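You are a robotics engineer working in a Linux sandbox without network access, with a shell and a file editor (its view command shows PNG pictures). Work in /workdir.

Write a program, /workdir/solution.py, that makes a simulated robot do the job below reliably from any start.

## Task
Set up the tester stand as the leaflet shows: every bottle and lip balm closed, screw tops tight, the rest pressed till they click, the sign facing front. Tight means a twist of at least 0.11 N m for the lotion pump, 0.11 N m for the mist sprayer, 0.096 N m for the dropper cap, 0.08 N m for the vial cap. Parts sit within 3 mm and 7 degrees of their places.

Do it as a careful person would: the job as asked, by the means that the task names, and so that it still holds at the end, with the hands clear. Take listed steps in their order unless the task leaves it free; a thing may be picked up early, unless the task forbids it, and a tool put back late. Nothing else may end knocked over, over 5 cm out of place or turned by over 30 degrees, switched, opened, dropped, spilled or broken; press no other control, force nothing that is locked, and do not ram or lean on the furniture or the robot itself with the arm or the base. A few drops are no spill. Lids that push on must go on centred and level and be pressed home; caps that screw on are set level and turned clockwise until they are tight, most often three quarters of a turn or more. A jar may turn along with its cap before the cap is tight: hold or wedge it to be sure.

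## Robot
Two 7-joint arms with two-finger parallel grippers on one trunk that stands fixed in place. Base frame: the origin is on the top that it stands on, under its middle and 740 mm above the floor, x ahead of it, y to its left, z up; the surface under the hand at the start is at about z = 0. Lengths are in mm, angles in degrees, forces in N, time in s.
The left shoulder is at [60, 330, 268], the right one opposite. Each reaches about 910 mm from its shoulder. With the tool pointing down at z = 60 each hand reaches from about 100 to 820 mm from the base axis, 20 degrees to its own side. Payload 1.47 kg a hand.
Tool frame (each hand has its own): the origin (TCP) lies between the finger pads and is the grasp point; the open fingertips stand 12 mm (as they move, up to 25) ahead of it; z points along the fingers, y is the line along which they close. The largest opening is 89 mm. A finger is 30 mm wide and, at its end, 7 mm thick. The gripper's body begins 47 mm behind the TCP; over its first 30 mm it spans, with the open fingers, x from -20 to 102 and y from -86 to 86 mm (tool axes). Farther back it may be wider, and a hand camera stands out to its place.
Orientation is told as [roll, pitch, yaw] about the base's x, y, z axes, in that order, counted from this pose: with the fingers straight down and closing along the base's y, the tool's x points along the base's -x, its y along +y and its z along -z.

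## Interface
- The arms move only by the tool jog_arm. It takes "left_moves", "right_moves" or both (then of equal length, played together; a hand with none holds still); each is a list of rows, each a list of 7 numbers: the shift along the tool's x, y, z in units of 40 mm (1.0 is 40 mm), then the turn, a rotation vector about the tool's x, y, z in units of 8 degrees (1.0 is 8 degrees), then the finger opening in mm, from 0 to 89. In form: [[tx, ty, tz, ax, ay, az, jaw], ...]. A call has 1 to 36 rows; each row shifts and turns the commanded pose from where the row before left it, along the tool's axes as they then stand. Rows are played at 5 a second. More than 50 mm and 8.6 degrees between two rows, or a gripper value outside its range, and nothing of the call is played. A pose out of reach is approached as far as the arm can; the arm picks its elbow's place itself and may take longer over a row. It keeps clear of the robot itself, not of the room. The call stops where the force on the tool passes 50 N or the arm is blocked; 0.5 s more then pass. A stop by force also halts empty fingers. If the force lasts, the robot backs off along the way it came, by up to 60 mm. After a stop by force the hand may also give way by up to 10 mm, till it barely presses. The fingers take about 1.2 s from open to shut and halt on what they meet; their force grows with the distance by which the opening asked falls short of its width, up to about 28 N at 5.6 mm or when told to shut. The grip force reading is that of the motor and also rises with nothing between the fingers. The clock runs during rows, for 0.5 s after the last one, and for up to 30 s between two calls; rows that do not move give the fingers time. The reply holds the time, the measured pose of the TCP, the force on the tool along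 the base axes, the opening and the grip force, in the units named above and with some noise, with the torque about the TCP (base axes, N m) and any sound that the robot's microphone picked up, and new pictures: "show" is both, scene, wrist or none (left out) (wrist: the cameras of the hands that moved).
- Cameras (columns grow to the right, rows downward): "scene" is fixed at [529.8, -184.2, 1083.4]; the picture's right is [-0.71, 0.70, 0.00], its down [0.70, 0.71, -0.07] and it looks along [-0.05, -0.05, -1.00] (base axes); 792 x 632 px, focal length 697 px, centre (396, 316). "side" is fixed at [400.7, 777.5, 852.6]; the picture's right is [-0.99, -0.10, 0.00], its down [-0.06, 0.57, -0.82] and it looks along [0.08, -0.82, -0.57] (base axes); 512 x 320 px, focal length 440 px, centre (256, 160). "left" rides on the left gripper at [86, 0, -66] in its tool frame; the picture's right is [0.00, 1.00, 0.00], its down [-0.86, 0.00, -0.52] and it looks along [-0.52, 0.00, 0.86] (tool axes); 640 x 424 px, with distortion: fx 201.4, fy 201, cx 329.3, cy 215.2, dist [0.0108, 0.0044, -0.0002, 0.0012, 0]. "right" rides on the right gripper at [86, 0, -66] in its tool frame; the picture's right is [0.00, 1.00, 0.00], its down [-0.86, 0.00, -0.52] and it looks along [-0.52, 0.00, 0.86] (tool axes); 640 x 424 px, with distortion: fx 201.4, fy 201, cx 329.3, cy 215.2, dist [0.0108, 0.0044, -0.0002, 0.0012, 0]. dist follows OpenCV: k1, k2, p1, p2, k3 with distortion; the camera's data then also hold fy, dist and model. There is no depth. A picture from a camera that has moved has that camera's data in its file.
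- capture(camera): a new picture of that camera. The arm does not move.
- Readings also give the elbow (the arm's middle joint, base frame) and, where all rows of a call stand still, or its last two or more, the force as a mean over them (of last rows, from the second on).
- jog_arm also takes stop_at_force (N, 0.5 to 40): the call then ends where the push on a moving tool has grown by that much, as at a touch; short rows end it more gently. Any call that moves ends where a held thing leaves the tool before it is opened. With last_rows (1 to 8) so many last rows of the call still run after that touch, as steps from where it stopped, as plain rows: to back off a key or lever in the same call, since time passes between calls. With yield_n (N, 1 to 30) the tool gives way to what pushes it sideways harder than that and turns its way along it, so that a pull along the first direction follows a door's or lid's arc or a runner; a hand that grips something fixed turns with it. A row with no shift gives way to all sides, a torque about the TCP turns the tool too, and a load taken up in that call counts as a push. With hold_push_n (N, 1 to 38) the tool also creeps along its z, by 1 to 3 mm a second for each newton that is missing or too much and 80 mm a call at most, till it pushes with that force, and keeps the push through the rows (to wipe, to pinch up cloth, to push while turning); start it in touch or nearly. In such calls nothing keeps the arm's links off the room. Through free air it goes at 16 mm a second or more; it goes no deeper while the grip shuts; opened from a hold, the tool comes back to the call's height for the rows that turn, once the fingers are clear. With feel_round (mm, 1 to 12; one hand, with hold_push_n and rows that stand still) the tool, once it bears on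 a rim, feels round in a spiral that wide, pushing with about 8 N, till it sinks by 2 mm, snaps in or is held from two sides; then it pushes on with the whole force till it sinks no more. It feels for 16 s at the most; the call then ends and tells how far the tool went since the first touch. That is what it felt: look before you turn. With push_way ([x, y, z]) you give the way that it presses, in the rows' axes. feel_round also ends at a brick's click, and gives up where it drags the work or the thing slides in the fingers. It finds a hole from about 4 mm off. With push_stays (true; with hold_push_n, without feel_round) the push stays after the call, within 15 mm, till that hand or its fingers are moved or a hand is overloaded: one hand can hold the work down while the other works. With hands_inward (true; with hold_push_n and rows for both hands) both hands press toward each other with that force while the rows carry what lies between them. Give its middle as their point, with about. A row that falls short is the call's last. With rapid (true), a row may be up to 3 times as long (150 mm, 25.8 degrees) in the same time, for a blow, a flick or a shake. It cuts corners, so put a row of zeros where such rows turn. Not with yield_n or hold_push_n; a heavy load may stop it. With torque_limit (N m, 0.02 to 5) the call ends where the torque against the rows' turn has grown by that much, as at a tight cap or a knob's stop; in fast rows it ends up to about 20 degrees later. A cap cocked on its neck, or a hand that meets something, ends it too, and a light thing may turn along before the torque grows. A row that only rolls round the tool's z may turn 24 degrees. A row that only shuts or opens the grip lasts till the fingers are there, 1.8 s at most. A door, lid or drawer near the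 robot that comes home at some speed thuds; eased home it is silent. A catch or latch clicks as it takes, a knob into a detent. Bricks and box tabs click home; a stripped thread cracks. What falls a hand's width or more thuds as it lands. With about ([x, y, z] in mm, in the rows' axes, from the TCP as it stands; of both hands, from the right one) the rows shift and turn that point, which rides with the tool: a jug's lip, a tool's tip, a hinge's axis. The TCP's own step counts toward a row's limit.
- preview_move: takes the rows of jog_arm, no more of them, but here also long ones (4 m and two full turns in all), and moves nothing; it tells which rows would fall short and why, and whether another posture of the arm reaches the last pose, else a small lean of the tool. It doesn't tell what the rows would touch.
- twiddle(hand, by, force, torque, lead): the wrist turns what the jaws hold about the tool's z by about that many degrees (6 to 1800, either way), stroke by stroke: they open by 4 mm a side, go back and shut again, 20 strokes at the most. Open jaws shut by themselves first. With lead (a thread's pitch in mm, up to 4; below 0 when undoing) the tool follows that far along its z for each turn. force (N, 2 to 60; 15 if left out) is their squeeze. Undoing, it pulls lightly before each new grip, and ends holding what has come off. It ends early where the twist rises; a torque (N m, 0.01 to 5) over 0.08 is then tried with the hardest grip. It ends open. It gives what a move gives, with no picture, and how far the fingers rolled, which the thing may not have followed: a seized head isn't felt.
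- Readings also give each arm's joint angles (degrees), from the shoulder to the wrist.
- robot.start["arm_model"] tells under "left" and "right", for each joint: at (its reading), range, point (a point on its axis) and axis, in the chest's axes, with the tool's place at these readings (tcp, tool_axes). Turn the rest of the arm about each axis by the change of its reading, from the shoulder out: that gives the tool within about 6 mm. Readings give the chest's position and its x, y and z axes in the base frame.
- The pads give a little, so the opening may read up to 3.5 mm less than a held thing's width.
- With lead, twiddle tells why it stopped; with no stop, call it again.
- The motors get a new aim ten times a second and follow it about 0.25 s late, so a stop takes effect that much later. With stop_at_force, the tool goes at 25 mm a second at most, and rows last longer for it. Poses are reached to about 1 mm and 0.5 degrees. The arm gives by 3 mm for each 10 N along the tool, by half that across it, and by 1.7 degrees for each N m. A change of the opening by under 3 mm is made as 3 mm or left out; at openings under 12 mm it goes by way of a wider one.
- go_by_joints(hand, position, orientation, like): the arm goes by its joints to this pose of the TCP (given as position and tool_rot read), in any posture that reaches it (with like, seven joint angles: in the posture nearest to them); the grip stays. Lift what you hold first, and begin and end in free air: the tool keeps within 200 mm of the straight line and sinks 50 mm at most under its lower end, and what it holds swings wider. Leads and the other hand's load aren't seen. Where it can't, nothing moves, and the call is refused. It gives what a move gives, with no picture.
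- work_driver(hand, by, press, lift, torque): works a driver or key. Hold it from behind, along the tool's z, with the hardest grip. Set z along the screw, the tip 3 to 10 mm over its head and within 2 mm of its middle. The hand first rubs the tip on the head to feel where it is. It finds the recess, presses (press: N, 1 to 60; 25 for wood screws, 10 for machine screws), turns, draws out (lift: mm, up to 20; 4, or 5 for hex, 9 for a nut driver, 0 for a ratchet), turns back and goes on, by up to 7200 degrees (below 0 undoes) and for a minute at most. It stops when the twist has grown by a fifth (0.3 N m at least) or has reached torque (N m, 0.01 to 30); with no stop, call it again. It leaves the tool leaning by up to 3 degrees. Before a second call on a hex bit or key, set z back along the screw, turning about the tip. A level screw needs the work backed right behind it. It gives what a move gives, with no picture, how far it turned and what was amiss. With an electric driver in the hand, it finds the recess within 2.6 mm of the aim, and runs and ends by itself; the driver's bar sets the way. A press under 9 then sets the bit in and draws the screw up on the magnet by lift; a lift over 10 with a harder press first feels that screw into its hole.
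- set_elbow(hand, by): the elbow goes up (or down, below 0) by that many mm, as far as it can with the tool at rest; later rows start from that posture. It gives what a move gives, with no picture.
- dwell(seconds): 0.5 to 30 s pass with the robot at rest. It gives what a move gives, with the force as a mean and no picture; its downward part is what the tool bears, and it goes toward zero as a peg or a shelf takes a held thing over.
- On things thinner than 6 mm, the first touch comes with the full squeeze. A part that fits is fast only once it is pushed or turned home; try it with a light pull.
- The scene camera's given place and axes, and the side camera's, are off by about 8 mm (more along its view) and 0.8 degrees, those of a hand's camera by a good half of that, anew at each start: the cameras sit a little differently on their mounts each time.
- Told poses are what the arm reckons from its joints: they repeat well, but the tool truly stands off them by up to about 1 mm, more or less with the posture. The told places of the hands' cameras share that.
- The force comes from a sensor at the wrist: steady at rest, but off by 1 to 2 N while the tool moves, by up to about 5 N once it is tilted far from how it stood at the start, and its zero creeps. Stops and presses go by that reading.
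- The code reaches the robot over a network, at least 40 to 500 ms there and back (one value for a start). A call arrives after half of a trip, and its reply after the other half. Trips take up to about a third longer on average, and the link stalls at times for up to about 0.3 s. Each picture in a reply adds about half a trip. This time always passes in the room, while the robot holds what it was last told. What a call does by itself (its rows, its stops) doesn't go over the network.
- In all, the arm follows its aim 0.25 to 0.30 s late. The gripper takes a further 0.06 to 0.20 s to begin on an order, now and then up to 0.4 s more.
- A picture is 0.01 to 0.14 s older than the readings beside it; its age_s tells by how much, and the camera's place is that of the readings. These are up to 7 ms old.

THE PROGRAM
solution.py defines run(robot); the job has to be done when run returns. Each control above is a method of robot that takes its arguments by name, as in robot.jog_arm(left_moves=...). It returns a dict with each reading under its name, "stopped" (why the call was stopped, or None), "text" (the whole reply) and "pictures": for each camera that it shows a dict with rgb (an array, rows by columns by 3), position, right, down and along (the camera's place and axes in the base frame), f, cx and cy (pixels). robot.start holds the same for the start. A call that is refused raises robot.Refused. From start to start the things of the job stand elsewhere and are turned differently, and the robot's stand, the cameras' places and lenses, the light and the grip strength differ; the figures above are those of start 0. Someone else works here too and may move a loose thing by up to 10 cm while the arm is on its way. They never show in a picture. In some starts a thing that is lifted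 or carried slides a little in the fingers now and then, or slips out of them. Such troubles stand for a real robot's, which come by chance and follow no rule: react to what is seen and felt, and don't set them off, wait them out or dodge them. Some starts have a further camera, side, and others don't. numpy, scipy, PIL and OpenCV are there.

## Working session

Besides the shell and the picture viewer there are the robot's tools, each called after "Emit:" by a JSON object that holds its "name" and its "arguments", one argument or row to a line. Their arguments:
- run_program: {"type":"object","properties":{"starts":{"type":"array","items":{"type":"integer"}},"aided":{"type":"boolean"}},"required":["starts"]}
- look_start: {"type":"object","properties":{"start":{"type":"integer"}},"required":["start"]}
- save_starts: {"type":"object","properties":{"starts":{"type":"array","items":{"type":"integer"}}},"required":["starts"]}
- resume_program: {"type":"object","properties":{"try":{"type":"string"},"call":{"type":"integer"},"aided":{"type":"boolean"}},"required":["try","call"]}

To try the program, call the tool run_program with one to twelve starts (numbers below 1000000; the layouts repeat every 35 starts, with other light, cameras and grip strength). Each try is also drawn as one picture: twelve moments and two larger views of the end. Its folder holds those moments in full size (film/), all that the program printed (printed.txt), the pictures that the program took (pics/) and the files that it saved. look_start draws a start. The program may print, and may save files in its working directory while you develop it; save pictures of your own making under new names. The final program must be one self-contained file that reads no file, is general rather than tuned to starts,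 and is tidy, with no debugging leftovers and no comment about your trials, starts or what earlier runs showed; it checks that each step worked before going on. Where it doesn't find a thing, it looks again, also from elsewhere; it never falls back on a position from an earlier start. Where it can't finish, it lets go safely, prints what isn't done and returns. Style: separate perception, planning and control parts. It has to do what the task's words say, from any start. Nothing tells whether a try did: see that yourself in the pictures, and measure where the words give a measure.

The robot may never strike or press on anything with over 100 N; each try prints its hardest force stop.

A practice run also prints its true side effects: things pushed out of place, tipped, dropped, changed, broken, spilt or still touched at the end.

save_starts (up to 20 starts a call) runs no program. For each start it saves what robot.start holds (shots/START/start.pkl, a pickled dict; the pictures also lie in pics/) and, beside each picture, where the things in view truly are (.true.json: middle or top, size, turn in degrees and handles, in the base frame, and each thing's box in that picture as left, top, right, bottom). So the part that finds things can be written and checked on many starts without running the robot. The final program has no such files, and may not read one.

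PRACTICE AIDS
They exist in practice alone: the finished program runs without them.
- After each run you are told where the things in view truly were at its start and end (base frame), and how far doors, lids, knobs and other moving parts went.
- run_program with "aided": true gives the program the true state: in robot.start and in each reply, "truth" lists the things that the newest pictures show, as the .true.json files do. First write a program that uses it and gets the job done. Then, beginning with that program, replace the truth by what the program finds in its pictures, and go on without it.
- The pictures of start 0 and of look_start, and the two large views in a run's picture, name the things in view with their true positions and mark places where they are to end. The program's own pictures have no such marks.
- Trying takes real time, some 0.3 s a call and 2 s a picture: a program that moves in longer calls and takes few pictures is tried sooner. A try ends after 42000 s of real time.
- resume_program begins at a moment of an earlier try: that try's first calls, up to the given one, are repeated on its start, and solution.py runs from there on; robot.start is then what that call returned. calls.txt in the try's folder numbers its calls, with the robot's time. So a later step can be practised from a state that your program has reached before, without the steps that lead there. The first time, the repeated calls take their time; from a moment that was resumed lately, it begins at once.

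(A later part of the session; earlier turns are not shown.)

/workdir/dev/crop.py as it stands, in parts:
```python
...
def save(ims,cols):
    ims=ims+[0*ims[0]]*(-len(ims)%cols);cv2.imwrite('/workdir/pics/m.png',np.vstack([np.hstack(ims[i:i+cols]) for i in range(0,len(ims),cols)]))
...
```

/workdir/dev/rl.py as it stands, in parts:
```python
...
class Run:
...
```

```bash
cd /workdir/dev; cat src/d4_judge.py src/c_things.py
```

```text
from d3_search import *
# ======================================================================================================================
# PERCEPTION: keeping track of the parts
# ======================================================================================================================

# How far a pose may be off, along and about the part's own axes; the x of a lying part is upright.
STANDING_SPREAD = np.array([3, 3, 0.4, 0.4, 0.4, 0.1])
LYING_SPREAD = np.array([0.4, 3, 3, 6, 0.8, 0.1])
PROPPED_SPREAD = np.array([2, 3, 3, 6, 6, 0.1])
SIGN_SPREAD = np.array([3, 3, 0.4, 1.5, 0.3, 2])
SEATED_SPREAD = np.array([1.5, 1.5, 0.4, 0.7, 0.7, 0.1])
TAKEN_STANDING_SPREAD = np.array([0.7, 1.0, 0.6, 1.2, 0.5, 0.3])
TAKEN_LYING_SPREAD = np.array([1.0, 1.0, 0.7, 1.2, 1.5, 0.3])
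CARRIED_SPREAD = np.array([0.3, 0.6, 1.0, 0.6, 0.4, 0.3])
SLIPPED_SPREAD = np.array([0.5, 0.7, 0.7, 0.7, 1.2, 0.3])
HOLLOW = 0.3                                     # the hollowness that tells an open end from a closed one


def is_lying(pose):
    return abs(pose[2, 2]) < 0.95


def spread_of(kind, pose):
    return SIGN_SPREAD if kind.length else LYING_SPREAD if is_lying(pose) else STANDING_SPREAD


def flipped(kind, pose):
    """The pose of a part that fills the same space the other way round."""
    return along(carry(pose, UP * kind.height), -pose[:3, 2])


def hollowness(views, kind, pose, screens):
    """How much darker a cap's foot looks inside its mouth than around it; None if no view shows that end."""
    pose = fit_part(views, kind, pose, screens, SLIPPED_SPREAD, reaches=(2.0, 1.3)).pose
    bore, found = kind.mouth[1], []
    rim, inside = (carry(pose, ring(radius, 0, 24)) for radius in ((bore + kind.width / 2) / 2 - 0.1, bore - 1.8))
    for view in views:
        seen = view.sees(rim, screens) & view.sees(inside, screens)
        if angle_between(view.eye - pose[:3, 3], -pose[:3, 2]) < 70 and seen.sum() > 10:
            tones = view.tones().mean(2)
            on_rim, within, side, core = (sample(tones, view.project(points)) for points in (
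                rim[seen], inside[seen], carry(pose, kind.skin(3)), carry(pose, ring(bore / 2, 0, 12))))
            found.append(max(np.median(on_rim - within), np.percentile(side, 70) - np.median(core) - 0.4))
    return np.mean(found) if found else None


def wrong_way_round(views, kind, pose, screens):
    """Whether the views show that a cap has its mouth at the end that is taken for its top."""
    foot, top = (hollowness(views, kind, each, screens) for each in (pose, flipped(kind, pose)))
    return (HOLLOW if top is None else top) > (HOLLOW if foot is None else foot)


def on_flank(world, kind, middle, heading, flank):
    """The pose of a part that lies on one of its flanks, with its middle over a point."""
    axis = direction(heading, 90 - flank[0])
    return along(np.r_[middle[:2], world.ground(middle) + flank[1]] - axis * kind.middle, axis)


def fit_resting(views, world, kind, pose, screens):
    """Fits a loose part. One that lies does so on a flank, unless the edges say clearly that it is propped up."""
    if not is_lying(pose):
        return fit_part(views, kind, pose, screens, STANDING_SPREAD)
    middle, axis = carry(pose, UP * kind.middle), pose[:3, 2]
    slides = [(0, 0, z, 0, 0, 0) for z in ((0, -2, 2) if kind.short else (0, -3, 3, -6, 6))]
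    fits = [best_fit(views, kind, on_flank(world, kind, middle, azimuth(axis), flank), screens, LYING_SPREAD, slides)
            for flank in kind.flanks if kind.short or abs(flank[0] - angle_between(axis, UP)) < 25]
    pitches = [(0, 0, 0, 0, angle, 0) for angle in ((0, -20, 20) if kind.short else (0,))]
    propped = best_fit(views, kind, pose, screens, PROPPED_SPREAD, pitches)
    return max([*fits, replace(propped, share=propped.share - 0.12)], key=lambda fit: fit.share)


def likely_rests(views, world, kind, middle, screens):
    """Of all the ways in which a short part can stand or lie near a point, the few that explain the views best."""
    poses = [on_flank(world, kind, middle, heading, flank) for flank in kind.flanks for heading in range(0, 360, 12)]
    poses += [upright(np.r_[middle[:2], world.ground(middle)])] * kind.stands
    shifts, scores = sheet(-5, 5, -5, 5, 0, 1.25), []
    shifts[:, 2] = world.ground(middle + shifts) - world.ground(middle)
    views = [view for view in views if view.sees(middle[None], screens)[0]]
    for pose in poses:
        outlines = [(view, *part_outline(kind, pose, view.eye, 2.5)) for view in views]
        scores.append(sum((edge_support(view, carry(pose, points) + shifts[:, None], tangents @ pose[:3, :3].T)
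                           for view, points, tangents in outlines), np.zeros(len(shifts))))
    chosen = []
    for i in np.argsort(-np.max(scores, axis=1)):
        if all(angle_between(poses[i][:3, 2], other[:3, 2]) > 25 for other in chosen):
            chosen.append(shifted(poses[i], shifts[scores[i].argmax()]))
    return chosen[:3]


def reconsidered(views, world, kind, fit, screens, margin):
    """The fit of a short part; or that of another way in which it can rest, if that is better by a margin."""
    middle = carry(fit.pose, UP * kind.middle)
    rests = likely_rests(views, world, kind, middle, screens) if kind.short and fit.share < 0.88 - margin else []
    rival = max((fit_resting(views, world, kind, pose, screens) for pose in rests), key=lambda f: f.share, default=fit)
    return rival if rival.share > fit.share + margin else fit


def same_way_round(kind, pose, known):
    """Of the two poses in which a cap or a cover has the same outline, the one that is more like the known pose."""
    return flipped(kind, pose) if (kind.clear or kind.is_cap) and known[:3, 2] @ pose[:3, 2] < -0.5 else pose


def exact_pose(views, world, sighting):
    """A sighted part's pose from its edges, with the question settled which end is which."""
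    kind, screens = sighting.kind, world_screens(world, sighting.kind.name)
    fit = reconsidered(views, world, kind, fit_resting(views, world, kind, sighting.pose, screens), screens, 0.03)
    pose = same_way_round(kind, fit.pose, world.parts.get(kind.name, fit.pose))
    return flipped(kind, pose) if kind.is_cap and wrong_way_round(views, kind, pose, screens) else pose


def tell_covers_apart(views, world):
    """Swaps the two clear covers if the edges say that each has the other's size."""
    screens = world_screens(world, *COVERS)
    shares = {(name, place): fit_resting(views, world, KINDS[name], world.parts[place], screens).share
              for name in COVERS for place in COVERS}
    if shares[COVERS] + shares[COVERS[::-1]] > sum(shares[name, name] for name in COVERS):
        world.swap(*COVERS)


def take_stock(views, world, wanted=(), centre=None, radius=np.inf):
    """Brings the poses of the loose parts up to date, and searches afresh for the wanted ones and the missing ones."""
    loose = [name for name in KINDS if name not in world.seated and name != "sign"]
    search = Search(views, world, world.others(*loose), centre, radius)
    found, unsure = {}, [name for name in loose if name in world.parts and name not in wanted]
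    for _ in range(2):
        for name in unsure:
            sighting = search.climb(KINDS[name], world.middle(name), world.parts[name][:3, 2])
            if sighting.plausible:
                found[name] = sighting
                search.explain(sighting.kind, sighting.pose)
        unsure = [name for name in unsure if name not in found]
    for name in unsure:
        there = search.sighting(KINDS[name], world.middle(name), world.parts[name][:3, 2])
        if there.in_view > 2 and there.score < -0.2 * there.area:
            world.missing.add(name)
    moved_away = {name: sighting for name, sighting in found.items() if sighting.score > 1.5 * sighting.area
                  and np.linalg.norm(sighting.middle - world.middle(name)) > 5}
    fresh = search.find([name for name in loose if name in (*wanted, *world.missing) and name not in found])
    fresh = {name: s for name, s in fresh.items() if name in wanted or s.in_view > 1 and s.score > 1.5 * s.area}
    world.missing = (world.missing | set(wanted)) - {*found, *fresh}
    world.parts.update({name: sighting.pose for name, sighting in fresh.items() if name not in world.parts})
    for name, sighting in {**moved_away, **fresh}.items():
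        world.parts[name] = exact_pose(views, world, sighting)
    if set(COVERS) <= set(fresh):
        tell_covers_apart(views, world)


def sign_pose(views, world, pose):
    """The sign's pose from its edges, or None if it is not about where it was thought to be."""
    fit = best_fit(views, KINDS["sign"], pose, world_screens(world, "sign"), SIGN_SPREAD,
                   [(0, y, 0, 0, 0, 0) for y in (0, -2.5, 2.5)])
    return fit.pose if fit.share > 0.4 else None


def is_askew(hold):
    """Whether a part is held otherwise than across its axis."""
    return abs(hold[1, 2]) > 0.18


def between_jaws(kind, local):
    """How a part, given in the tool frame, lies once the jaws have centred it."""
    if is_askew(local):
        return shifted(local, carry(local, UP * kind.height / 2) * [0, -1, 0])
    middle, axis = carry(local, UP * kind.middle) * [1, 0, 1], unit(local[:3, 2] * [1, 0, 1])
    across = np.array([0, np.sign(local[1, 1]) if kind.length else 1.0, 0])
    return make_pose(np.c_[np.cross(across, axis), across, axis], middle - axis * kind.middle)


def likely_slips(view, kind, hold, ways):
    """Poses to which a held part may have slid, along one of the ways, and swung; those that explain the view first."""
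    points, tangents = part_outline(kind, hold, view.eye, 2.0)
    slides = (np.array(ways)[:, None] * steps(0, 12, 0.8)[:, None]).reshape(-1, 3)
    poses, scores = [], []
    for swing in steps(-12, 12, 2.0):
        poses.append(shifted(nudged(kind, hold, np.array([0, 0, 0, 0, swing, 0])), slides))
        support = edge_support(view, carry(poses[-1], points), tangents @ poses[-1][0, :3, :3].T)
        scores.append(support - 0.004 * np.linalg.norm(slides, axis=1) - 0.004 * abs(swing))
    chosen = []
    for pose in np.vstack(poses)[np.argsort(-np.concatenate(scores))[:100]]:
        if all(parting(kind, pose, other) > 2 for other in chosen):
            chosen.append(pose)
    return chosen[:5]


def parting(kind, a, b):
    """How far apart two poses put a part's ends."""
    ends = np.array([np.zeros(3), UP * kind.height])
    return np.linalg.norm(carry(a, ends) - carry(b, ends), axis=1).max()


def fit_hold(views, kind, hold, spread, ways):
    """Fits a held part's pose to views in the tool frame. If it is clearly not as thought, it has slid along a way."""
    fit = fit_part(views, kind, hold, Screens(), spread)
    if fit.near > 0.85:
        return fit

    def merit(each):
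        return each.near * min(each.count / max(fit.count, 1), 1) - 0.005 * parting(kind, each.pose, fit.pose)

    rival = max((fit_part(views, kind, pose, Screens(), SLIPPED_SPREAD)
                 for pose in likely_slips(views[-1], kind, hold, ways)), key=merit)
    global LAST; LAST = fit, rival, merit(rival)  # DEBUG
    return rival if merit(rival) > fit.near + 0.16 else fit


def top_is_closed(views, kind, pose):
    """How much more an upright clear cover's top catches the light than its foot, as its closed end does."""
    gains = []
    for view in views:
        green, discs = view.tones()[..., 1], []
        for level in (kind.height, 0.0):
            points = carry(pose, np.vstack([ring(share * kind.width / 2, level, 16) for share in (0.3, 0.55, 0.75)]))
            discs.append(sample(green, view.project(points[view.sees(points)])))
        if min(map(len, discs)) > 12:
            gains.append(np.median(discs[0]) - np.median(discs[1]))
    return np.mean(gains) if gains else 0.0


def sign_lean(world):
    """How far the top of the seated sign is off the middle of its slot, towards the front or the back."""
    return abs(carry(np.linalg.inv(world.home("sign")) @ world.parts["sign"], UP * KINDS["sign"].height)[1])


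def fit_seated(views, world, name):
    """Fits the pose of a part in the stand, together with what it sits on. The sign may lean in its slot."""
    kind, names = KINDS[name], [name]
    while KINDS[names[-1]].on:
        names.append(KINDS[names[-1]].on)
    screens = world_screens(world, *names)
    if kind.length:
        poses = [world.home(name) @ make_pose(turn(0, lean), np.zeros(3)) for lean in steps(-7, 7, 1.0)]
        return max((fit_part(views, kind, pose, screens, SEATED_SPREAD, (2.0, 1.3)) for pose in poses),
                   key=lambda fit: fit.share)
    raised = 0.0 if name in world.closed else kind.travel
    fit = fit_part(views, stack(name, raised), world.parts[name], screens, SEATED_SPREAD)
    return replace(fit, pose=make_pose(world.stand[:3, :3], fit.pose[:3, 3]))
from b_robot import *
# ======================================================================================================================
# MODELS: the things. The stand's frame has its origin on the bench under the stand's middle, x along the rows of holes
# from the lotion's end, and y towards the back.
# ======================================================================================================================

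MAT, MAT_TOP = (-360.0, 360.0, -180.0, 140.0), 8.0
STAND_HALF_LENGTH, STAND_HALF_DEPTH, STAND_STEP, LOW_TOP, HIGH_TOP = 130.0, 75.2, -15.2, 30.0, 50.0
BACK_ROW, FRONT_ROW, SLOT_ROW = 16.4, -43.6, 60.5
SLOT_HALF_LENGTH, SLOT_HALF_WIDTH = 86.0, 3.7
POSTS = [(186, 89.7, 8.2, 5.3, 95), (252, 89.7, 8.2, 5.3, 82), (318.2, 89.7, 8.2, 5.3, 66), (295.2, 21.6, 8.2, 5.3, 20),
         (-185, -55.3, 11.8, 9.1, 16), (-245, -55.3, 11.8, 9.1, 16), (-185, 11.8, 14, 11.2, 16),
         (-245, 11.8, 11.8, 9.1, 16), (-305, 11.8, 11.8, 9.1, 16)]                      # x, y, radius, bore, top
MAT_PRINT = (258.0, 328.0, -175.0, -154.0)
BENCH = (-500.0, 540.0, -222.0, 330.0)           # the part of the bench on which parts are looked for
ROBOT_MAT = (-168.0, 500.0, -305.0, 77.0)        # from the robot's base, along the stand's axes
WALL = 515.0                                     # y of the pin board behind the bench
LEAFLET_WIDTH, LEAFLET_HEIGHT, LEAFLET_SLOPE = 420.0, 297.0, 60.0


@dataclass(frozen=True, eq=False)
class Kind:
    """A part. Its own frame has the origin at its foot and z along its axis."""

    name: str
    profile: tuple                               # (z, radius) from foot to top
    paints: tuple                                # (z up to which it holds, paint) from foot to top
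    band: tuple                                  # the z range that the fingers close on
    reach: float                                 # the lowest z that the fingers may reach while it is set in place
    home: tuple                                  # where its foot belongs, in the stand's frame
    on: str = ""                                 # the part that it closes
    travel: float = 0.0                          # how far it is screwed or pressed down from where it first rests
    twist: float = 0.0                           # N m that make it tight; 0 if it has no thread
    mouth: tuple = ()                            # (z, radius) of its opening
    rings: tuple = ()                            # (z, radius) of further circles that show as edges
    length: float = 0.0                          # only for the flat sign: its extent along x

    @cached_property
    def height(self):
        return self.profile[-1][0]

    @cached_property
    def middle(self):
        return float(np.mean(self.band))

    @cached_property
    def width(self):
        return 2 * float(np.interp(self.middle, *np.transpose(self.profile)))

    @cached_property
    def short(self):
        """Whether it is about as long as it is wide, so that it is hard to tell which way it points."""
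        return self.height < 35

    @cached_property
    def clear(self):
        return self.paints[-1][1] == "clear"

    @cached_property
    def is_cap(self):
        """Whether it is a plain cup that shows a mouth at its foot."""
        return self.mouth[:1] == (0,)

    @cached_property
    def stands(self):
        """Whether it can stand on its foot without a holder."""
        return self.profile[0][1] > 5

    @cached_property
    def flanks(self):
        """(slant of its axis, height of its middle) for each way in which it can lie on level ground."""
        corners, found = np.array(self.profile, float), []
        while len(corners) > 1:
            slopes = azimuth(corners[1:] - corners[0])
            end = 1 + np.flatnonzero(slopes > slopes.max() - 0.01)[-1]
            side, slope = corners[end] - corners[0], slopes.max()
            if np.linalg.norm(side) > 4.5:
                found.append((90 - slope, (corners[0] - [self.middle, 0]) @ direction(slope + 90)[:2]))
            corners = corners[end:]
        return found

    @cached_property
    def rims(self):
        """(z, radius) of the circles at which the profile has a sharp corner, or a ring shows for another reason."""
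        corners = np.array([(self.profile[0][0], 0), *self.profile, (self.height, 0)], float)
        sharp = angle_between(*[np.diff(corners, axis=0)[part] for part in (slice(None, -1), slice(1, None))]) > 50
        return [corner for corner in corners[1:-1][sharp] if corner[1] > 4] + list(self.rings)

    @lru_cache(maxsize=None)
    def skin(self, spacing, slimmer=0.0):
        if self.length:
            half = max(self.width / 2 - slimmer, 0.1)
            return box(-self.length / 2, self.length / 2, -half, half, 0, self.height, spacing)
        return lathe([(z, max(radius - slimmer, 1.0)) for z, radius in self.profile], spacing)


def bottle(name, paint, radius, shoulder, neck_start, neck, height, bore, across):
    bulge = (0.3 * shoulder + 0.7 * neck_start, 0.75 * radius + 0.25 * neck)
    profile = ((0, radius - 0.6), (4, radius), (shoulder, radius), bulge, (neck_start, neck), (height, neck))
    return Kind(name, profile, ((height, paint),), (shoulder - 22, shoulder), 22, (across, BACK_ROW, 34),
                mouth=(height, bore))


COLOURS = ("pink", "yellow", "green", "purple")
KINDS = {kind.name: kind for kind in [
    bottle("lotion bottle", "white", 19.7, 67.5, 77.3, 10.3, 89.7, 8, -92),
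    bottle("mist bottle", "teal", 16.7, 60.5, 68, 8.8, 80, 6.5, -24),
    bottle("serum bottle", "amber", 14, 46, 52, 8.5, 64, 5.7, 40),
    bottle("scent vial", "blue", 10.3, 51.3, 51.8, 8.1, 64, 5.5, 98),
    Kind("lotion pump", ((0, 2), (53.5, 2), (59.6, 4.6), (69.2, 4.6), (69.2, 13.3), (83.5, 13.3), (83.5, 9.6),
                         (92.5, 9.6), (92.5, 3), (94.5, 3), (94.5, 7.6), (106.2, 7.6)),
         ((69.1, "white"), (94, "gold"), (106.2, "white")), (70, 83.5), 67, (-92, BACK_ROW, 43.5), "lotion bottle",
         6.2, 0.11),
    Kind("mist sprayer", ((0, 2), (43.4, 2), (49.3, 4.2), (59.6, 4.2), (59.6, 11.8), (73.5, 11.8), (73.5, 8.2),
                          (81.5, 8.2), (81.5, 3.3), (84.8, 3.3), (84.8, 5.8), (96.6, 5.8)),
         ((59.5, "white"), (96.6, "black")), (60, 73.5), 55, (-24, BACK_ROW, 43.7), "mist bottle", 6.2, 0.11),
    Kind("dropper cap", ((0, 1.1), (7.2, 2.9), (44.8, 2.9), (44.8, 11.4), (58.4, 11.4), (58.4, 5.6), (67, 5.6),
                         (73.7, 6.6), (81, 6.6), (84.2, 3.8)), ((44.7, "clear"), (84.2, "white")),
         (45, 58.4), 42, (40, BACK_ROW, 43), "serum bottle", 6.2, 0.096, rings=((84.2, 3.8),)),
    Kind("roller insert", ((0, 5), (7.7, 5.3), (7.7, 7.5), (14.8, 7.5), (17.5, 4.5), (17.8, 3.6), (21, 1.5)),
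         ((17.8, "white"), (21, "silver")), (7.7, 14.8), 7, (98, BACK_ROW, 90.2), "scent vial", 1.1,
         rings=((14.8, 7.5), (16.9, 4.3))),
    Kind("wide cover", ((0, 12.3), (25, 12.3), (26.9, 11.8)), ((26.9, "clear"),),
         (2, 25), 2, (-92, BACK_ROW, 127.5), "lotion pump", 1.2),
    Kind("slim cover", ((0, 10.85), (25, 10.85), (26.9, 10.3)), ((26.9, "clear"),),
         (2, 25), 2, (-24, BACK_ROW, 117.6), "mist sprayer", 1.1),
    Kind("vial cap", ((0, 10.3), (29, 10.3)), ((29, "silver"),),
         (2, 29), 2, (98, BACK_ROW, 86.5), "roller insert", 6.2, 0.08, mouth=(0, 8.2), rings=((0, 8.2),)),
    *[Kind(f"{colour} tube", ((0, 7.6), (1.2, 8.4), (46.7, 8.4), (46.7, 6.8), (59, 6.8), (60, 6)),
           ((0.5, colour), (7.5, "white"), (59.1, colour), (60, "white")), (25, 46.7), 20,
           (-90 + 60 * i, FRONT_ROW, 16), rings=((7.6, 8.4), (59, 6.8))) for i, colour in enumerate(COLOURS)],
    *[Kind(f"{colour} cap", ((0, 8.65), (17, 8.65)), ((17, colour),),
           (2, 17), 2, (-90 + 60 * i, FRONT_ROW, 62.7), f"{colour} tube", 1.2, mouth=(0, 7), rings=((0, 7),))
      for i, colour in enumerate(COLOURS)],
    Kind("sign", ((0, 2), (110, 2)), ((110, "pink"),), (85, 110), 60, (0, SLOT_ROW, 34), length=170),
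]}                                               # in the leaflet's order
COVERS = ("wide cover", "slim cover")
HOLES = {"lotion bottle": 21.0, "mist bottle": 18.0, "serum bottle": 15.0, "scent vial": 11.3,
         **{f"{colour} tube": 9.3 for colour in COLOURS}}                                # radius, by what stands in it


@lru_cache(maxsize=None)
def stack(name, raised=0.0):
    """A part in its place, or raised above it, as one body with all that it sits on. The part's own foot is its origin."""
    kind = KINDS[name]
    if not kind.on:
        return kind
    base = stack(kind.on)
    below = np.array(base.profile) - [kind.home[2] + raised - KINDS[kind.on].home[2], 0]
    skirt = next(i for i, (z, radius) in enumerate(kind.profile) if radius >= np.interp(z + 0.01, *below.T) - 1)
    cut = kind.profile[skirt][0] - 0.01
    profile = [*map(tuple, below[below[:, 0] < cut]), (cut, np.interp(cut, *below.T)), *kind.profile[skirt:]]
    return replace(kind, profile=tuple(profile), rings=tuple(ring for ring in kind.rings if ring[0] > cut + 1))


@dataclass
class World:
    """What is known: the poses of the stand, the leaflet (the middle of its lower edge) and the parts."""

    stand: np.ndarray
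    leaflet: np.ndarray = None
    parts: dict = field(default_factory=dict)
    seated: set = field(default_factory=set)     # the parts that sit in the stand
    closed: set = field(default_factory=set)     # those of them that are screwed tight or pressed home
    missing: set = field(default_factory=set)    # the parts that were not seen where they were thought to be

    def home(self, name):
        """Where a part belongs: on the part that it closes if that is seated, else by the stand's measures."""
        kind = KINDS[name]
        if kind.on in self.seated:
            return shifted(self.parts[kind.on], UP * (kind.home[2] - KINDS[kind.on].home[2]))
        return self.stand @ upright(kind.home)

    def middle(self, name):
        return carry(self.parts[name], UP * KINDS[name].middle)

    def others(self, *names):
        return [(name, pose) for name, pose in self.parts.items() if name not in names]

    def swap(self, a, b):
        """Notes that two parts were taken for each other."""
        self.parts = {{a: b, b: a}.get(name, name): pose for name, pose in self.parts.items()}
        self.missing = {{a: b, b: a}.get(name, name) for name in self.missing}

    def shut_off(self, point):
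        """Whether a point lies inside the stand or under the leaflet."""
        areas = [(self.stand if point[2] < LOW_TOP else None,
                  (-STAND_HALF_LENGTH, STAND_HALF_LENGTH, -STAND_HALF_DEPTH, STAND_HALF_DEPTH)),
                 (self.leaflet, (-LEAFLET_WIDTH / 2, LEAFLET_WIDTH / 2, 0, LEAFLET_HEIGHT))]
        return any(outside(carry(np.linalg.inv(pose), point), area) < 2 for pose, area in areas if pose is not None)

    def ground(self, points):
        """Height of the mat or the bench under points."""
        return self.stand[2, 3] + MAT_TOP * (outside(carry(np.linalg.inv(self.stand), points), MAT) < 0)
```

```bash
cd /workdir/dev; cat rl.py crop.py tr.sh g.sh; grep -n "slipped" -B12 -A25 ../runs/033_start17/out.txt | cut -c1-190 | head -80
```

```text
"""Development only: views of a full run, with the log."""
from harness import *
from i_job import *
from mont import mont
from ds import draw,arms
def toolof(r,h='right'): return make_pose(Rotation.from_euler("xyz",r[h+'_tool_rot'],degrees=True).as_matrix()@tool_axes(180.,0.),r[h+'_position'])
class Run:
    def __init__(s,run,keep=None):
        import glob
        s.dir=sorted(glob.glob(f'/workdir/runs/{run}*'))[0];s.lens={c:np.zeros(10) for c in('left','right','scene','side')};s.P={}
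        fh=open(s.dir+'/pics.pkl','rb');files=sorted(glob.glob(s.dir+'/pics/*.png'),key=lambda x:int(x.split('/')[-1].split('_')[0]));by={};s.states={}
        for x in files: by.setdefault(x.split('_')[-1][:-4],[]).append(x)
        while True:
            try: e=pickle.load(fh)
            except EOFError: break
            if e[0]=='pic' and by.get(e[2]):
                _,n,c,p,r=e;p.update(n=n,name=c,reading=r,file=by[c].pop(0))
                if n: s.P[n]=p
            if e[0]=='state': s.states[e[1]]=e[2]
        s.log=open(s.dir+'/out.txt').read().split('\n');s.ns=sorted(s.P)
    def view(s,n):
        p=dict(s.P[n]);p['rgb']=cv2.imread(p['file'])[:,:,::-1].copy();r=p['reading'];sc=Screens();name=p['name']
        for h,a in arms.items():
            sc+=arm_screens(a,np.array(r[h+'_joint angles']),h!=name)
            if h==name: sc+=hand_screens(toolof(r,h),r[h+'_grip_width'])
        v=View(p,s.lens[name],sc,toolof(r,name) if name in arms else None,r[name+'_grip_width'] if name in arms else 0);v.n=n;v.name=name;v.reading=r
        if name in arms: v.tool=toolof(r,name);v.width=r[name+'_grip_width']
        return v
    def before(s,word,count=1):
        """[(log line, picture numbers just before it)]"""
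        out=[];pics=[]
        for l in s.log:
            m=re.match(r'#(\d+) pic',l)
            if m: pics.append(int(m.group(1)))
            elif l.startswith(word): out.append((l,pics[-count:]))
        return out
    def state(s,n):
        st=s.states[max(k for k in s.states if k<=n)];w=World(**pickle.loads(pickle.dumps(st['world'])))
        for h in arms: s.lens[h][:]=st['hands'][h]['lens']
        return w,st['hands']
def seen_outline(v,k,pose,sp=1.5):
    p,_=part_outline(k,pose,v.eye,sp);return carry(pose,p)
def show(ims,cols,scale=1): mont(ims,cols,'/workdir/pics/m.png',scale)
from rl import *
def crop(R,n,name,pose=None,half=40,S=4,dots=True):
    w,h=R.state(n);v=R.view(n);k=KINDS[name];im=v_rgb=cv2.imread(R.P[n]['file'])
    if pose is None: pose=w.parts[name] if name in w.parts else v.tool@h[v.name]['hold']
    q=v.project(seen_outline(v,k,pose,2));c=v.project(carry(pose,UP*k.middle)[None])[0].astype(int);x0,y0=np.clip(c-half,0,[640-2*half,424-2*half])
    im=cv2.resize(im[y0:y0+2*half,x0:x0+2*half],None,fx=S,fy=S,interpolation=cv2.INTER_CUBIC)
    if dots:
        for p in q: cv2.circle(im,tuple(((p-[x0,y0]+.5)*S-.5).round().astype(int)),0,(0,255,0),-1)
    cv2.putText(im,str(n),(3,14),0,0.5,(0,0,255),1);return im
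def save(ims,cols):
    ims=ims+[0*ims[0]]*(-len(ims)%cols);cv2.imwrite('/workdir/pics/m.png',np.vstack([np.hstack(ims[i:i+cols]) for i in range(0,len(ims),cols)]))
if __name__=='__main__':
    import sys
    R=Run(sys.argv[1]);a,b=int(sys.argv[3]),int(sys.argv[4]);half=int(sys.argv[5]) if len(sys.argv)>5 else 40
    save([crop(R,n,sys.argv[2],half=half,S=150/half*0.9) for n in R.ns if a<=n<=b],6)
#!/bin/bash
# tr.sh RUN PATTERN [WIDTH] : debug lines of the steps that match
awk -v p="$2" '/^#[0-9]+ /{split($1,a,"#");n=a[2];next} /^STEP/{on=($0~p)} on{print n": "$0}' /workdir/runs/$1/out.txt | cut -c1-${3:-150}
#!/bin/bash
# g.sh RUN FROM TO [WIDTH] : raw log lines
awk -v a=$2 -v b=$3 '/^#[0-9]+ /{split($1,x,"#");n=x[2]} n>=a&&n<=b' /workdir/runs/$1/out.txt | cut -c1-${4:-200}
158-#121 190s R go_by_j dq3 q[-27,52,7,59,-14,68,149]  p[686.5,-632.5,123.4] r[-8,3,13] F[0.1,-0.2,-0.3] M[0.020,0.030,0.000] w46.1 g0 
159-#122 191s R go_by_j dq2 q[-31,52,9,55,-5,69,155]  p[694.4,-644.2,143.3] r[-0,-5,0] F[0.4,0.2,-0.6] M[-0.010,0.060,0.000] w46.1 g0 
160-#123 pic right
161-SIGHT serum bottle 0.94 0.93 n114 d0.49 [-0.4 -1.4 -0. ]
162-#124 192s R jog2  p[694.8,-646.6,86.3] r[0,-5,-0] F[0.0,-0.2,-0.3] M[0.040,0.010,0.000] w46.1 g0 
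163-#125 pic right
164-SIGHT serum bottle 0.74 0.90 n158 d0.47 [0.5 0.8 0.2]
165-#126 194s R jog5 {'stop_at_force': 4.0} p[695.4,-645.5,70.1] r[0,-5,-0] F[0.2,-0.2,-0.3] M[0.040,0.040,0.010] w46.1 g0 
166-#127 196s R jog3 {'stop_at_force': 4.0} p[695.2,-645.1,58.2] r[-0,-5,-0] F[0.2,-0.3,-0.1] M[0.040,0.040,0.010] w46.1 g0 
167-#128 197s R jog1  p[695.3,-644.8,58.2] r[-0,-5,0] F[0.4,0.0,-0.1] M[0.070,0.030,0.010] w27.5 g28 
168-#129 198s R jog3  p[694.3,-645.3,144.8] r[-0,-5,0] F[0.2,-0.3,-0.5] M[0.050,0.030,0.010] w0.0 g9 STOP3 the held thing left the tool
169-#130 pic right
170:Trouble: the serum bottle slipped out of the fingers.
171-STEP serum bottle
172-#131 200s R jog1  p[694.3,-645.3,144.5] r[-0,-5,0] F[0.1,-0.4,-0.5] M[0.060,0.020,0.010] w55.7 g0 
173-#132 201s R jog1  p[693.9,-645.4,160.0] r[-0,-5,0] F[0.1,-0.3,-0.3] M[0.040,0.020,0.010] w55.7 g0 
174-#133 203s R go_by_j dq1 q[-19,50,8,58,-38,62,76]  p[754.2,-607.3,186.9] r[0,31,105] F[0.4,-0.4,0.0] M[0.040,0.060,-0.020] w55.7 g0 
175-#134 pic right
176-#135 206s R go_by_j dq4 q[-51,34,40,94,-44,52,67]  p[655.9,-577.3,162.2] r[0,19,120] F[0.5,-0.4,-0.2] M[0.040,0.070,-0.010] w55.7 g0 
177-#136 pic right
178-#137 207s R go_by_j dq1 q[-52,40,29,82,-31,46,32]  p[654.5,-700.2,161.8] r[0,19,135] F[0.4,-0.3,-0.3] M[0.040,0.060,0.000] w55.7 g0 
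179-#138 pic right
180-#139 212s R go_by_j dq1 q[-33,60,1,70,-51,12,59]  p[745.0,-738.7,53.4] r[-0,43,135] F[0.4,-0.3,-0.2] M[0.020,0.040,-0.010] w55.7 g0 
181-#140 pic right
182-#141 214s R go_by_j dq0 q[-28,64,-4,58,-10,29,24]  p[751.8,-745.4,62.9] r[-0,31,135] F[0.0,-0.6,-0.2] M[0.040,0.000,0.020] w55.7 g0 
183-#142 pic right
184-LOCATE serum bottle set() [-496.8  163.7   14. ] [-31.3 -21.4   0. ] h124 t90
185-#143 218s R go_by_j dq1 q[-31,62,-3,61,-9,27,20]  p[726.9,-775.3,63.0] r[-0,31,135] F[0.5,-0.2,-0.1] M[0.020,0.060,-0.020] w55.7 g0 
186-#144 pic right
187-#145 219s R go_by_j dq1 q[-32,59,-5,74,-38,7,49]  p[721.2,-768.6,52.8] r[0,43,135] F[0.2,-0.6,-0.2] M[0.050,0.030,0.020] w55.7 g0 
188-#146 pic right
189-LOCATE serum bottle set() [-505.1  152.3   18.4] [13.9  2.1  4.4] h-12 t107
190-PLAN serum bottle 18.5 right span28 [-28.   0. -19.] (-147, 43, 46, 7.1) (-90, 60, 46, 2.6)
191-#147 239s R jog1  p[720.2,-768.5,54.1] r[0,43,135] F[0.3,-0.4,-0.3] M[0.030,0.020,0.000] w45.6 g0 
192-#148 241s R go_by_j dq1 q[-36,62,-20,45,12,14,-3]  p[684.1,-955.9,293.2] r[18,60,148] F[0.3,-0.2,-0.4] M[-0.020,0.000,-0.020] w45.6 g0 
193-#149 242s R go_by_j dq1 q[-37,63,-24,37,24,16,-16]  p[676.4,-970.2,353.7] r[27,63,159] F[0.5,-0.6,0.3] M[0.070,0.070,-0.010] w45.6 g0 
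194-#150 243s R go_by_j dq3 q[-24,74,-36,43,71,37,-54]  p[756.0,-822.1,114.3] r[3,44,166] F[0.4,0.2,0.0] M[-0.010,0.030,-0.030] w45.6 g0 
195-#151 244s R go_by_j dq4 q[-22,76,-37,42,76,40,-59]  p[765.5,-797.7,92.3] r[-0,43,168] F[0.2,-0.1,-0.4] M[-0.010,0.010,-0.010] w45.6 g0 
--
516-#403 663s R jog1  p[512.4,-116.0,64.7] r[0,0,-135] F[0.5,-0.5,-0.8] M[0.080,0.080,0.000] w32.8 g0 
517-#404 pic right
518-SIGHT roller insert 0.79 0.80 n76 d0.53 [-0.2 -0.2  0. ]
519-#405 664s R jog5 {'stop_at_force': 4.0} p[511.6,-116.8,47.2] r[0,1,-135] F[0.2,-0.5,-0.9] M[0.080,0.050,0.010] w32.8 g0 
520-#406 666s R jog3 {'stop_at_force': 4.0} p[512.1,-116.5,35.8] r[-0,1,-135] F[0.2,-0.5,-0.8] M[0.070,0.040,0.010] w32.8 g0 
521-#407 667s R jog1  p[512.0,-116.4,36.8] r[-0,1,-135] F[0.4,-0.5,-1.0] M[0.070,0.070,0.010] w14.7 g28 
522-#408 668s R jog2  p[511.5,-116.4,85.9] r[-0,0,-135] F[0.3,-0.4,-1.1] M[0.060,0.060,0.010] w14.7 g28 
523-#409 pic right
524-HOLD 0.92 n72 d0.77 [-0.1 -0.3  0. ] 0.4
525-#410 671s R go_by_j dq0 q[40,20,-14,101,-28,64,66]  p[590.2,-169.2,192.4] r[21,22,159] F[0.6,-0.6,-0.7] M[0.030,0.070,-0.020] w14.7 g27 
526-#411 672s R go_by_j dq62 q[46,18,-16,113,-38,63,91]  p[546.1,-184.4,156.4] r[22,32,147] F[-0.5,0.6,-3.0] M[-0.210,-0.060,0.000] w0.0 g23 heard: thud | stopped (right hand): the held thin
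527-Trouble: the right arm was stopped on its way (stopped (right hand): the held thing left the tool; the commanded pose is now the measured one).
528:Putting down: the roller insert slipped out of the fingers.
529-STEP roller insert
530-#412 674s R jog1  p[548.8,-185.0,159.6] r[21,33,147] F[0.6,-0.4,-0.6] M[-0.010,0.070,-0.040] w55.7 g0 
531-#413 675s R jog1  p[548.6,-184.6,174.4] r[21,33,147] F[0.5,-0.4,-0.9] M[-0.030,0.050,-0.040] w55.7 g0 
532-#414 676s R go_by_j dq1 q[40,22,-22,103,-13,54,88]  p[612.6,-177.2,162.1] r[-0,19,120] F[0.7,-0.6,-0.9] M[0.040,0.090,-0.010] w55.7 g0 
533-#415 pic right
534-#416 678s R go_by_j dq1 q[46,24,-20,97,-2,76,148]  p[515.7,-116.8,162.3] r[0,19,60] F[0.5,-0.6,-1.0] M[0.050,0.120,-0.030] w55.7 g0 
535-#417 pic right
536-#418 680s R go_by_j dq1 q[42,18,-30,107,-1,74,148]  p[516.9,-238.2,162.1] r[0,19,45] F[0.3,-0.6,-0.8] M[0.050,0.090,-0.030] w55.7 g0 
537-#419 pic right
538-#420 687s R go_by_j dq0 q[74,44,-13,104,-44,82,148]  p[419.6,-48.3,47.3] r[0,67,120] F[1.1,-0.6,-0.4] M[-0.010,0.060,-0.100] w55.7 g0 
539-#421 pic right
540-#422 690s R go_by_j dq1 q[71,24,-37,101,-8,46,148]  p[573.3,5.3,203.0] r[-24,1,74] F[0.5,-0.3,-0.7] M[0.030,0.050,0.010] w55.7 g0 
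541-#423 691s R go_by_j dq1 q[89,16,-59,135,25,34,161]  p[456.8,-107.6,79.6] r[-0,-5,30] F[0.6,-0.4,-1.0] M[0.070,0.090,0.010] w55.7 g0 
542-#424 pic right
543-#425 694s R go_by_j dq1 q[87,21,-60,130,33,44,70]  p[453.8,-107.7,79.1] r[0,-4,114] F[0.3,-0.5,-1.1] M[0.080,0.060,0.010] w55.7 g0 
544-#426 695s R go_by_j dq2 q[84,19,-57,130,30,44,66]  p[453.1,-107.0,79.0] r[0,-5,120] F[0.4,-0.4,-0.9] M[0.070,0.080,0.000] w55.7 g0 
545-#427 pic right
546-LOCATE roller insert {'serum bottle'} [ 198.7 -114.1   16.2] [ 0.6 -0.  -0.2] h-34 t72
547-PLAN roller insert 7.7 right span15 [-23.1   0.   22.4] (-169, 8, 33, 1.2) (-225, 80, 33, 1.7)
548-#428 702s R jog1  p[453.0,-107.0,78.9] r[0,-5,120] F[0.3,-0.5,-1.1] M[0.080,0.070,0.000] w32.8 g0 
549-#429 704s R go_by_j dq1 q[89,16,-59,134,10,35,58]  p[463.5,-116.1,88.5] r[-0,8,146] F[0.3,-0.4,-0.9] M[0.050,0.050,0.010] w32.8 g0 
550-#430 pic right
551-SIGHT roller insert 0.72 0.72 n67 d0.67 [-0.1  0.5 -0.1]
552-#431 704s R jog1  p[463.0,-114.9,66.0] r[-0,8,146] F[0.3,-0.4,-0.6] M[0.040,0.050,0.010] w32.8 g0 
553-#432 pic right
--
1016-SIGHT yellow tube 0.81 0.80 n164 d0.57 [-0.7  0.4 -0. ]
1017-#796 1231s R jog2  p[775.1,-589.9,78.4] r[-0,-25,-50] F[0.5,-0.4,-0.9] M[0.010,0.040,0.000] w34.7 g0 
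```

```bash
cd /workdir/dev; python - <<'E'
from crop import *
R=Run('033_start17')
ims=[]
for n in (125,130,134,136,138,140,142,144,146):
    im=cv2.imread(R.P[n]['file']);im=cv2.resize(im,(480,318),interpolation=cv2.INTER_AREA);cv2.putText(im,str(n),(3,14),0,0.5,(0,0,255),1);ims.append(im)
save(ims,3)
E
```

```text
(no output)
```

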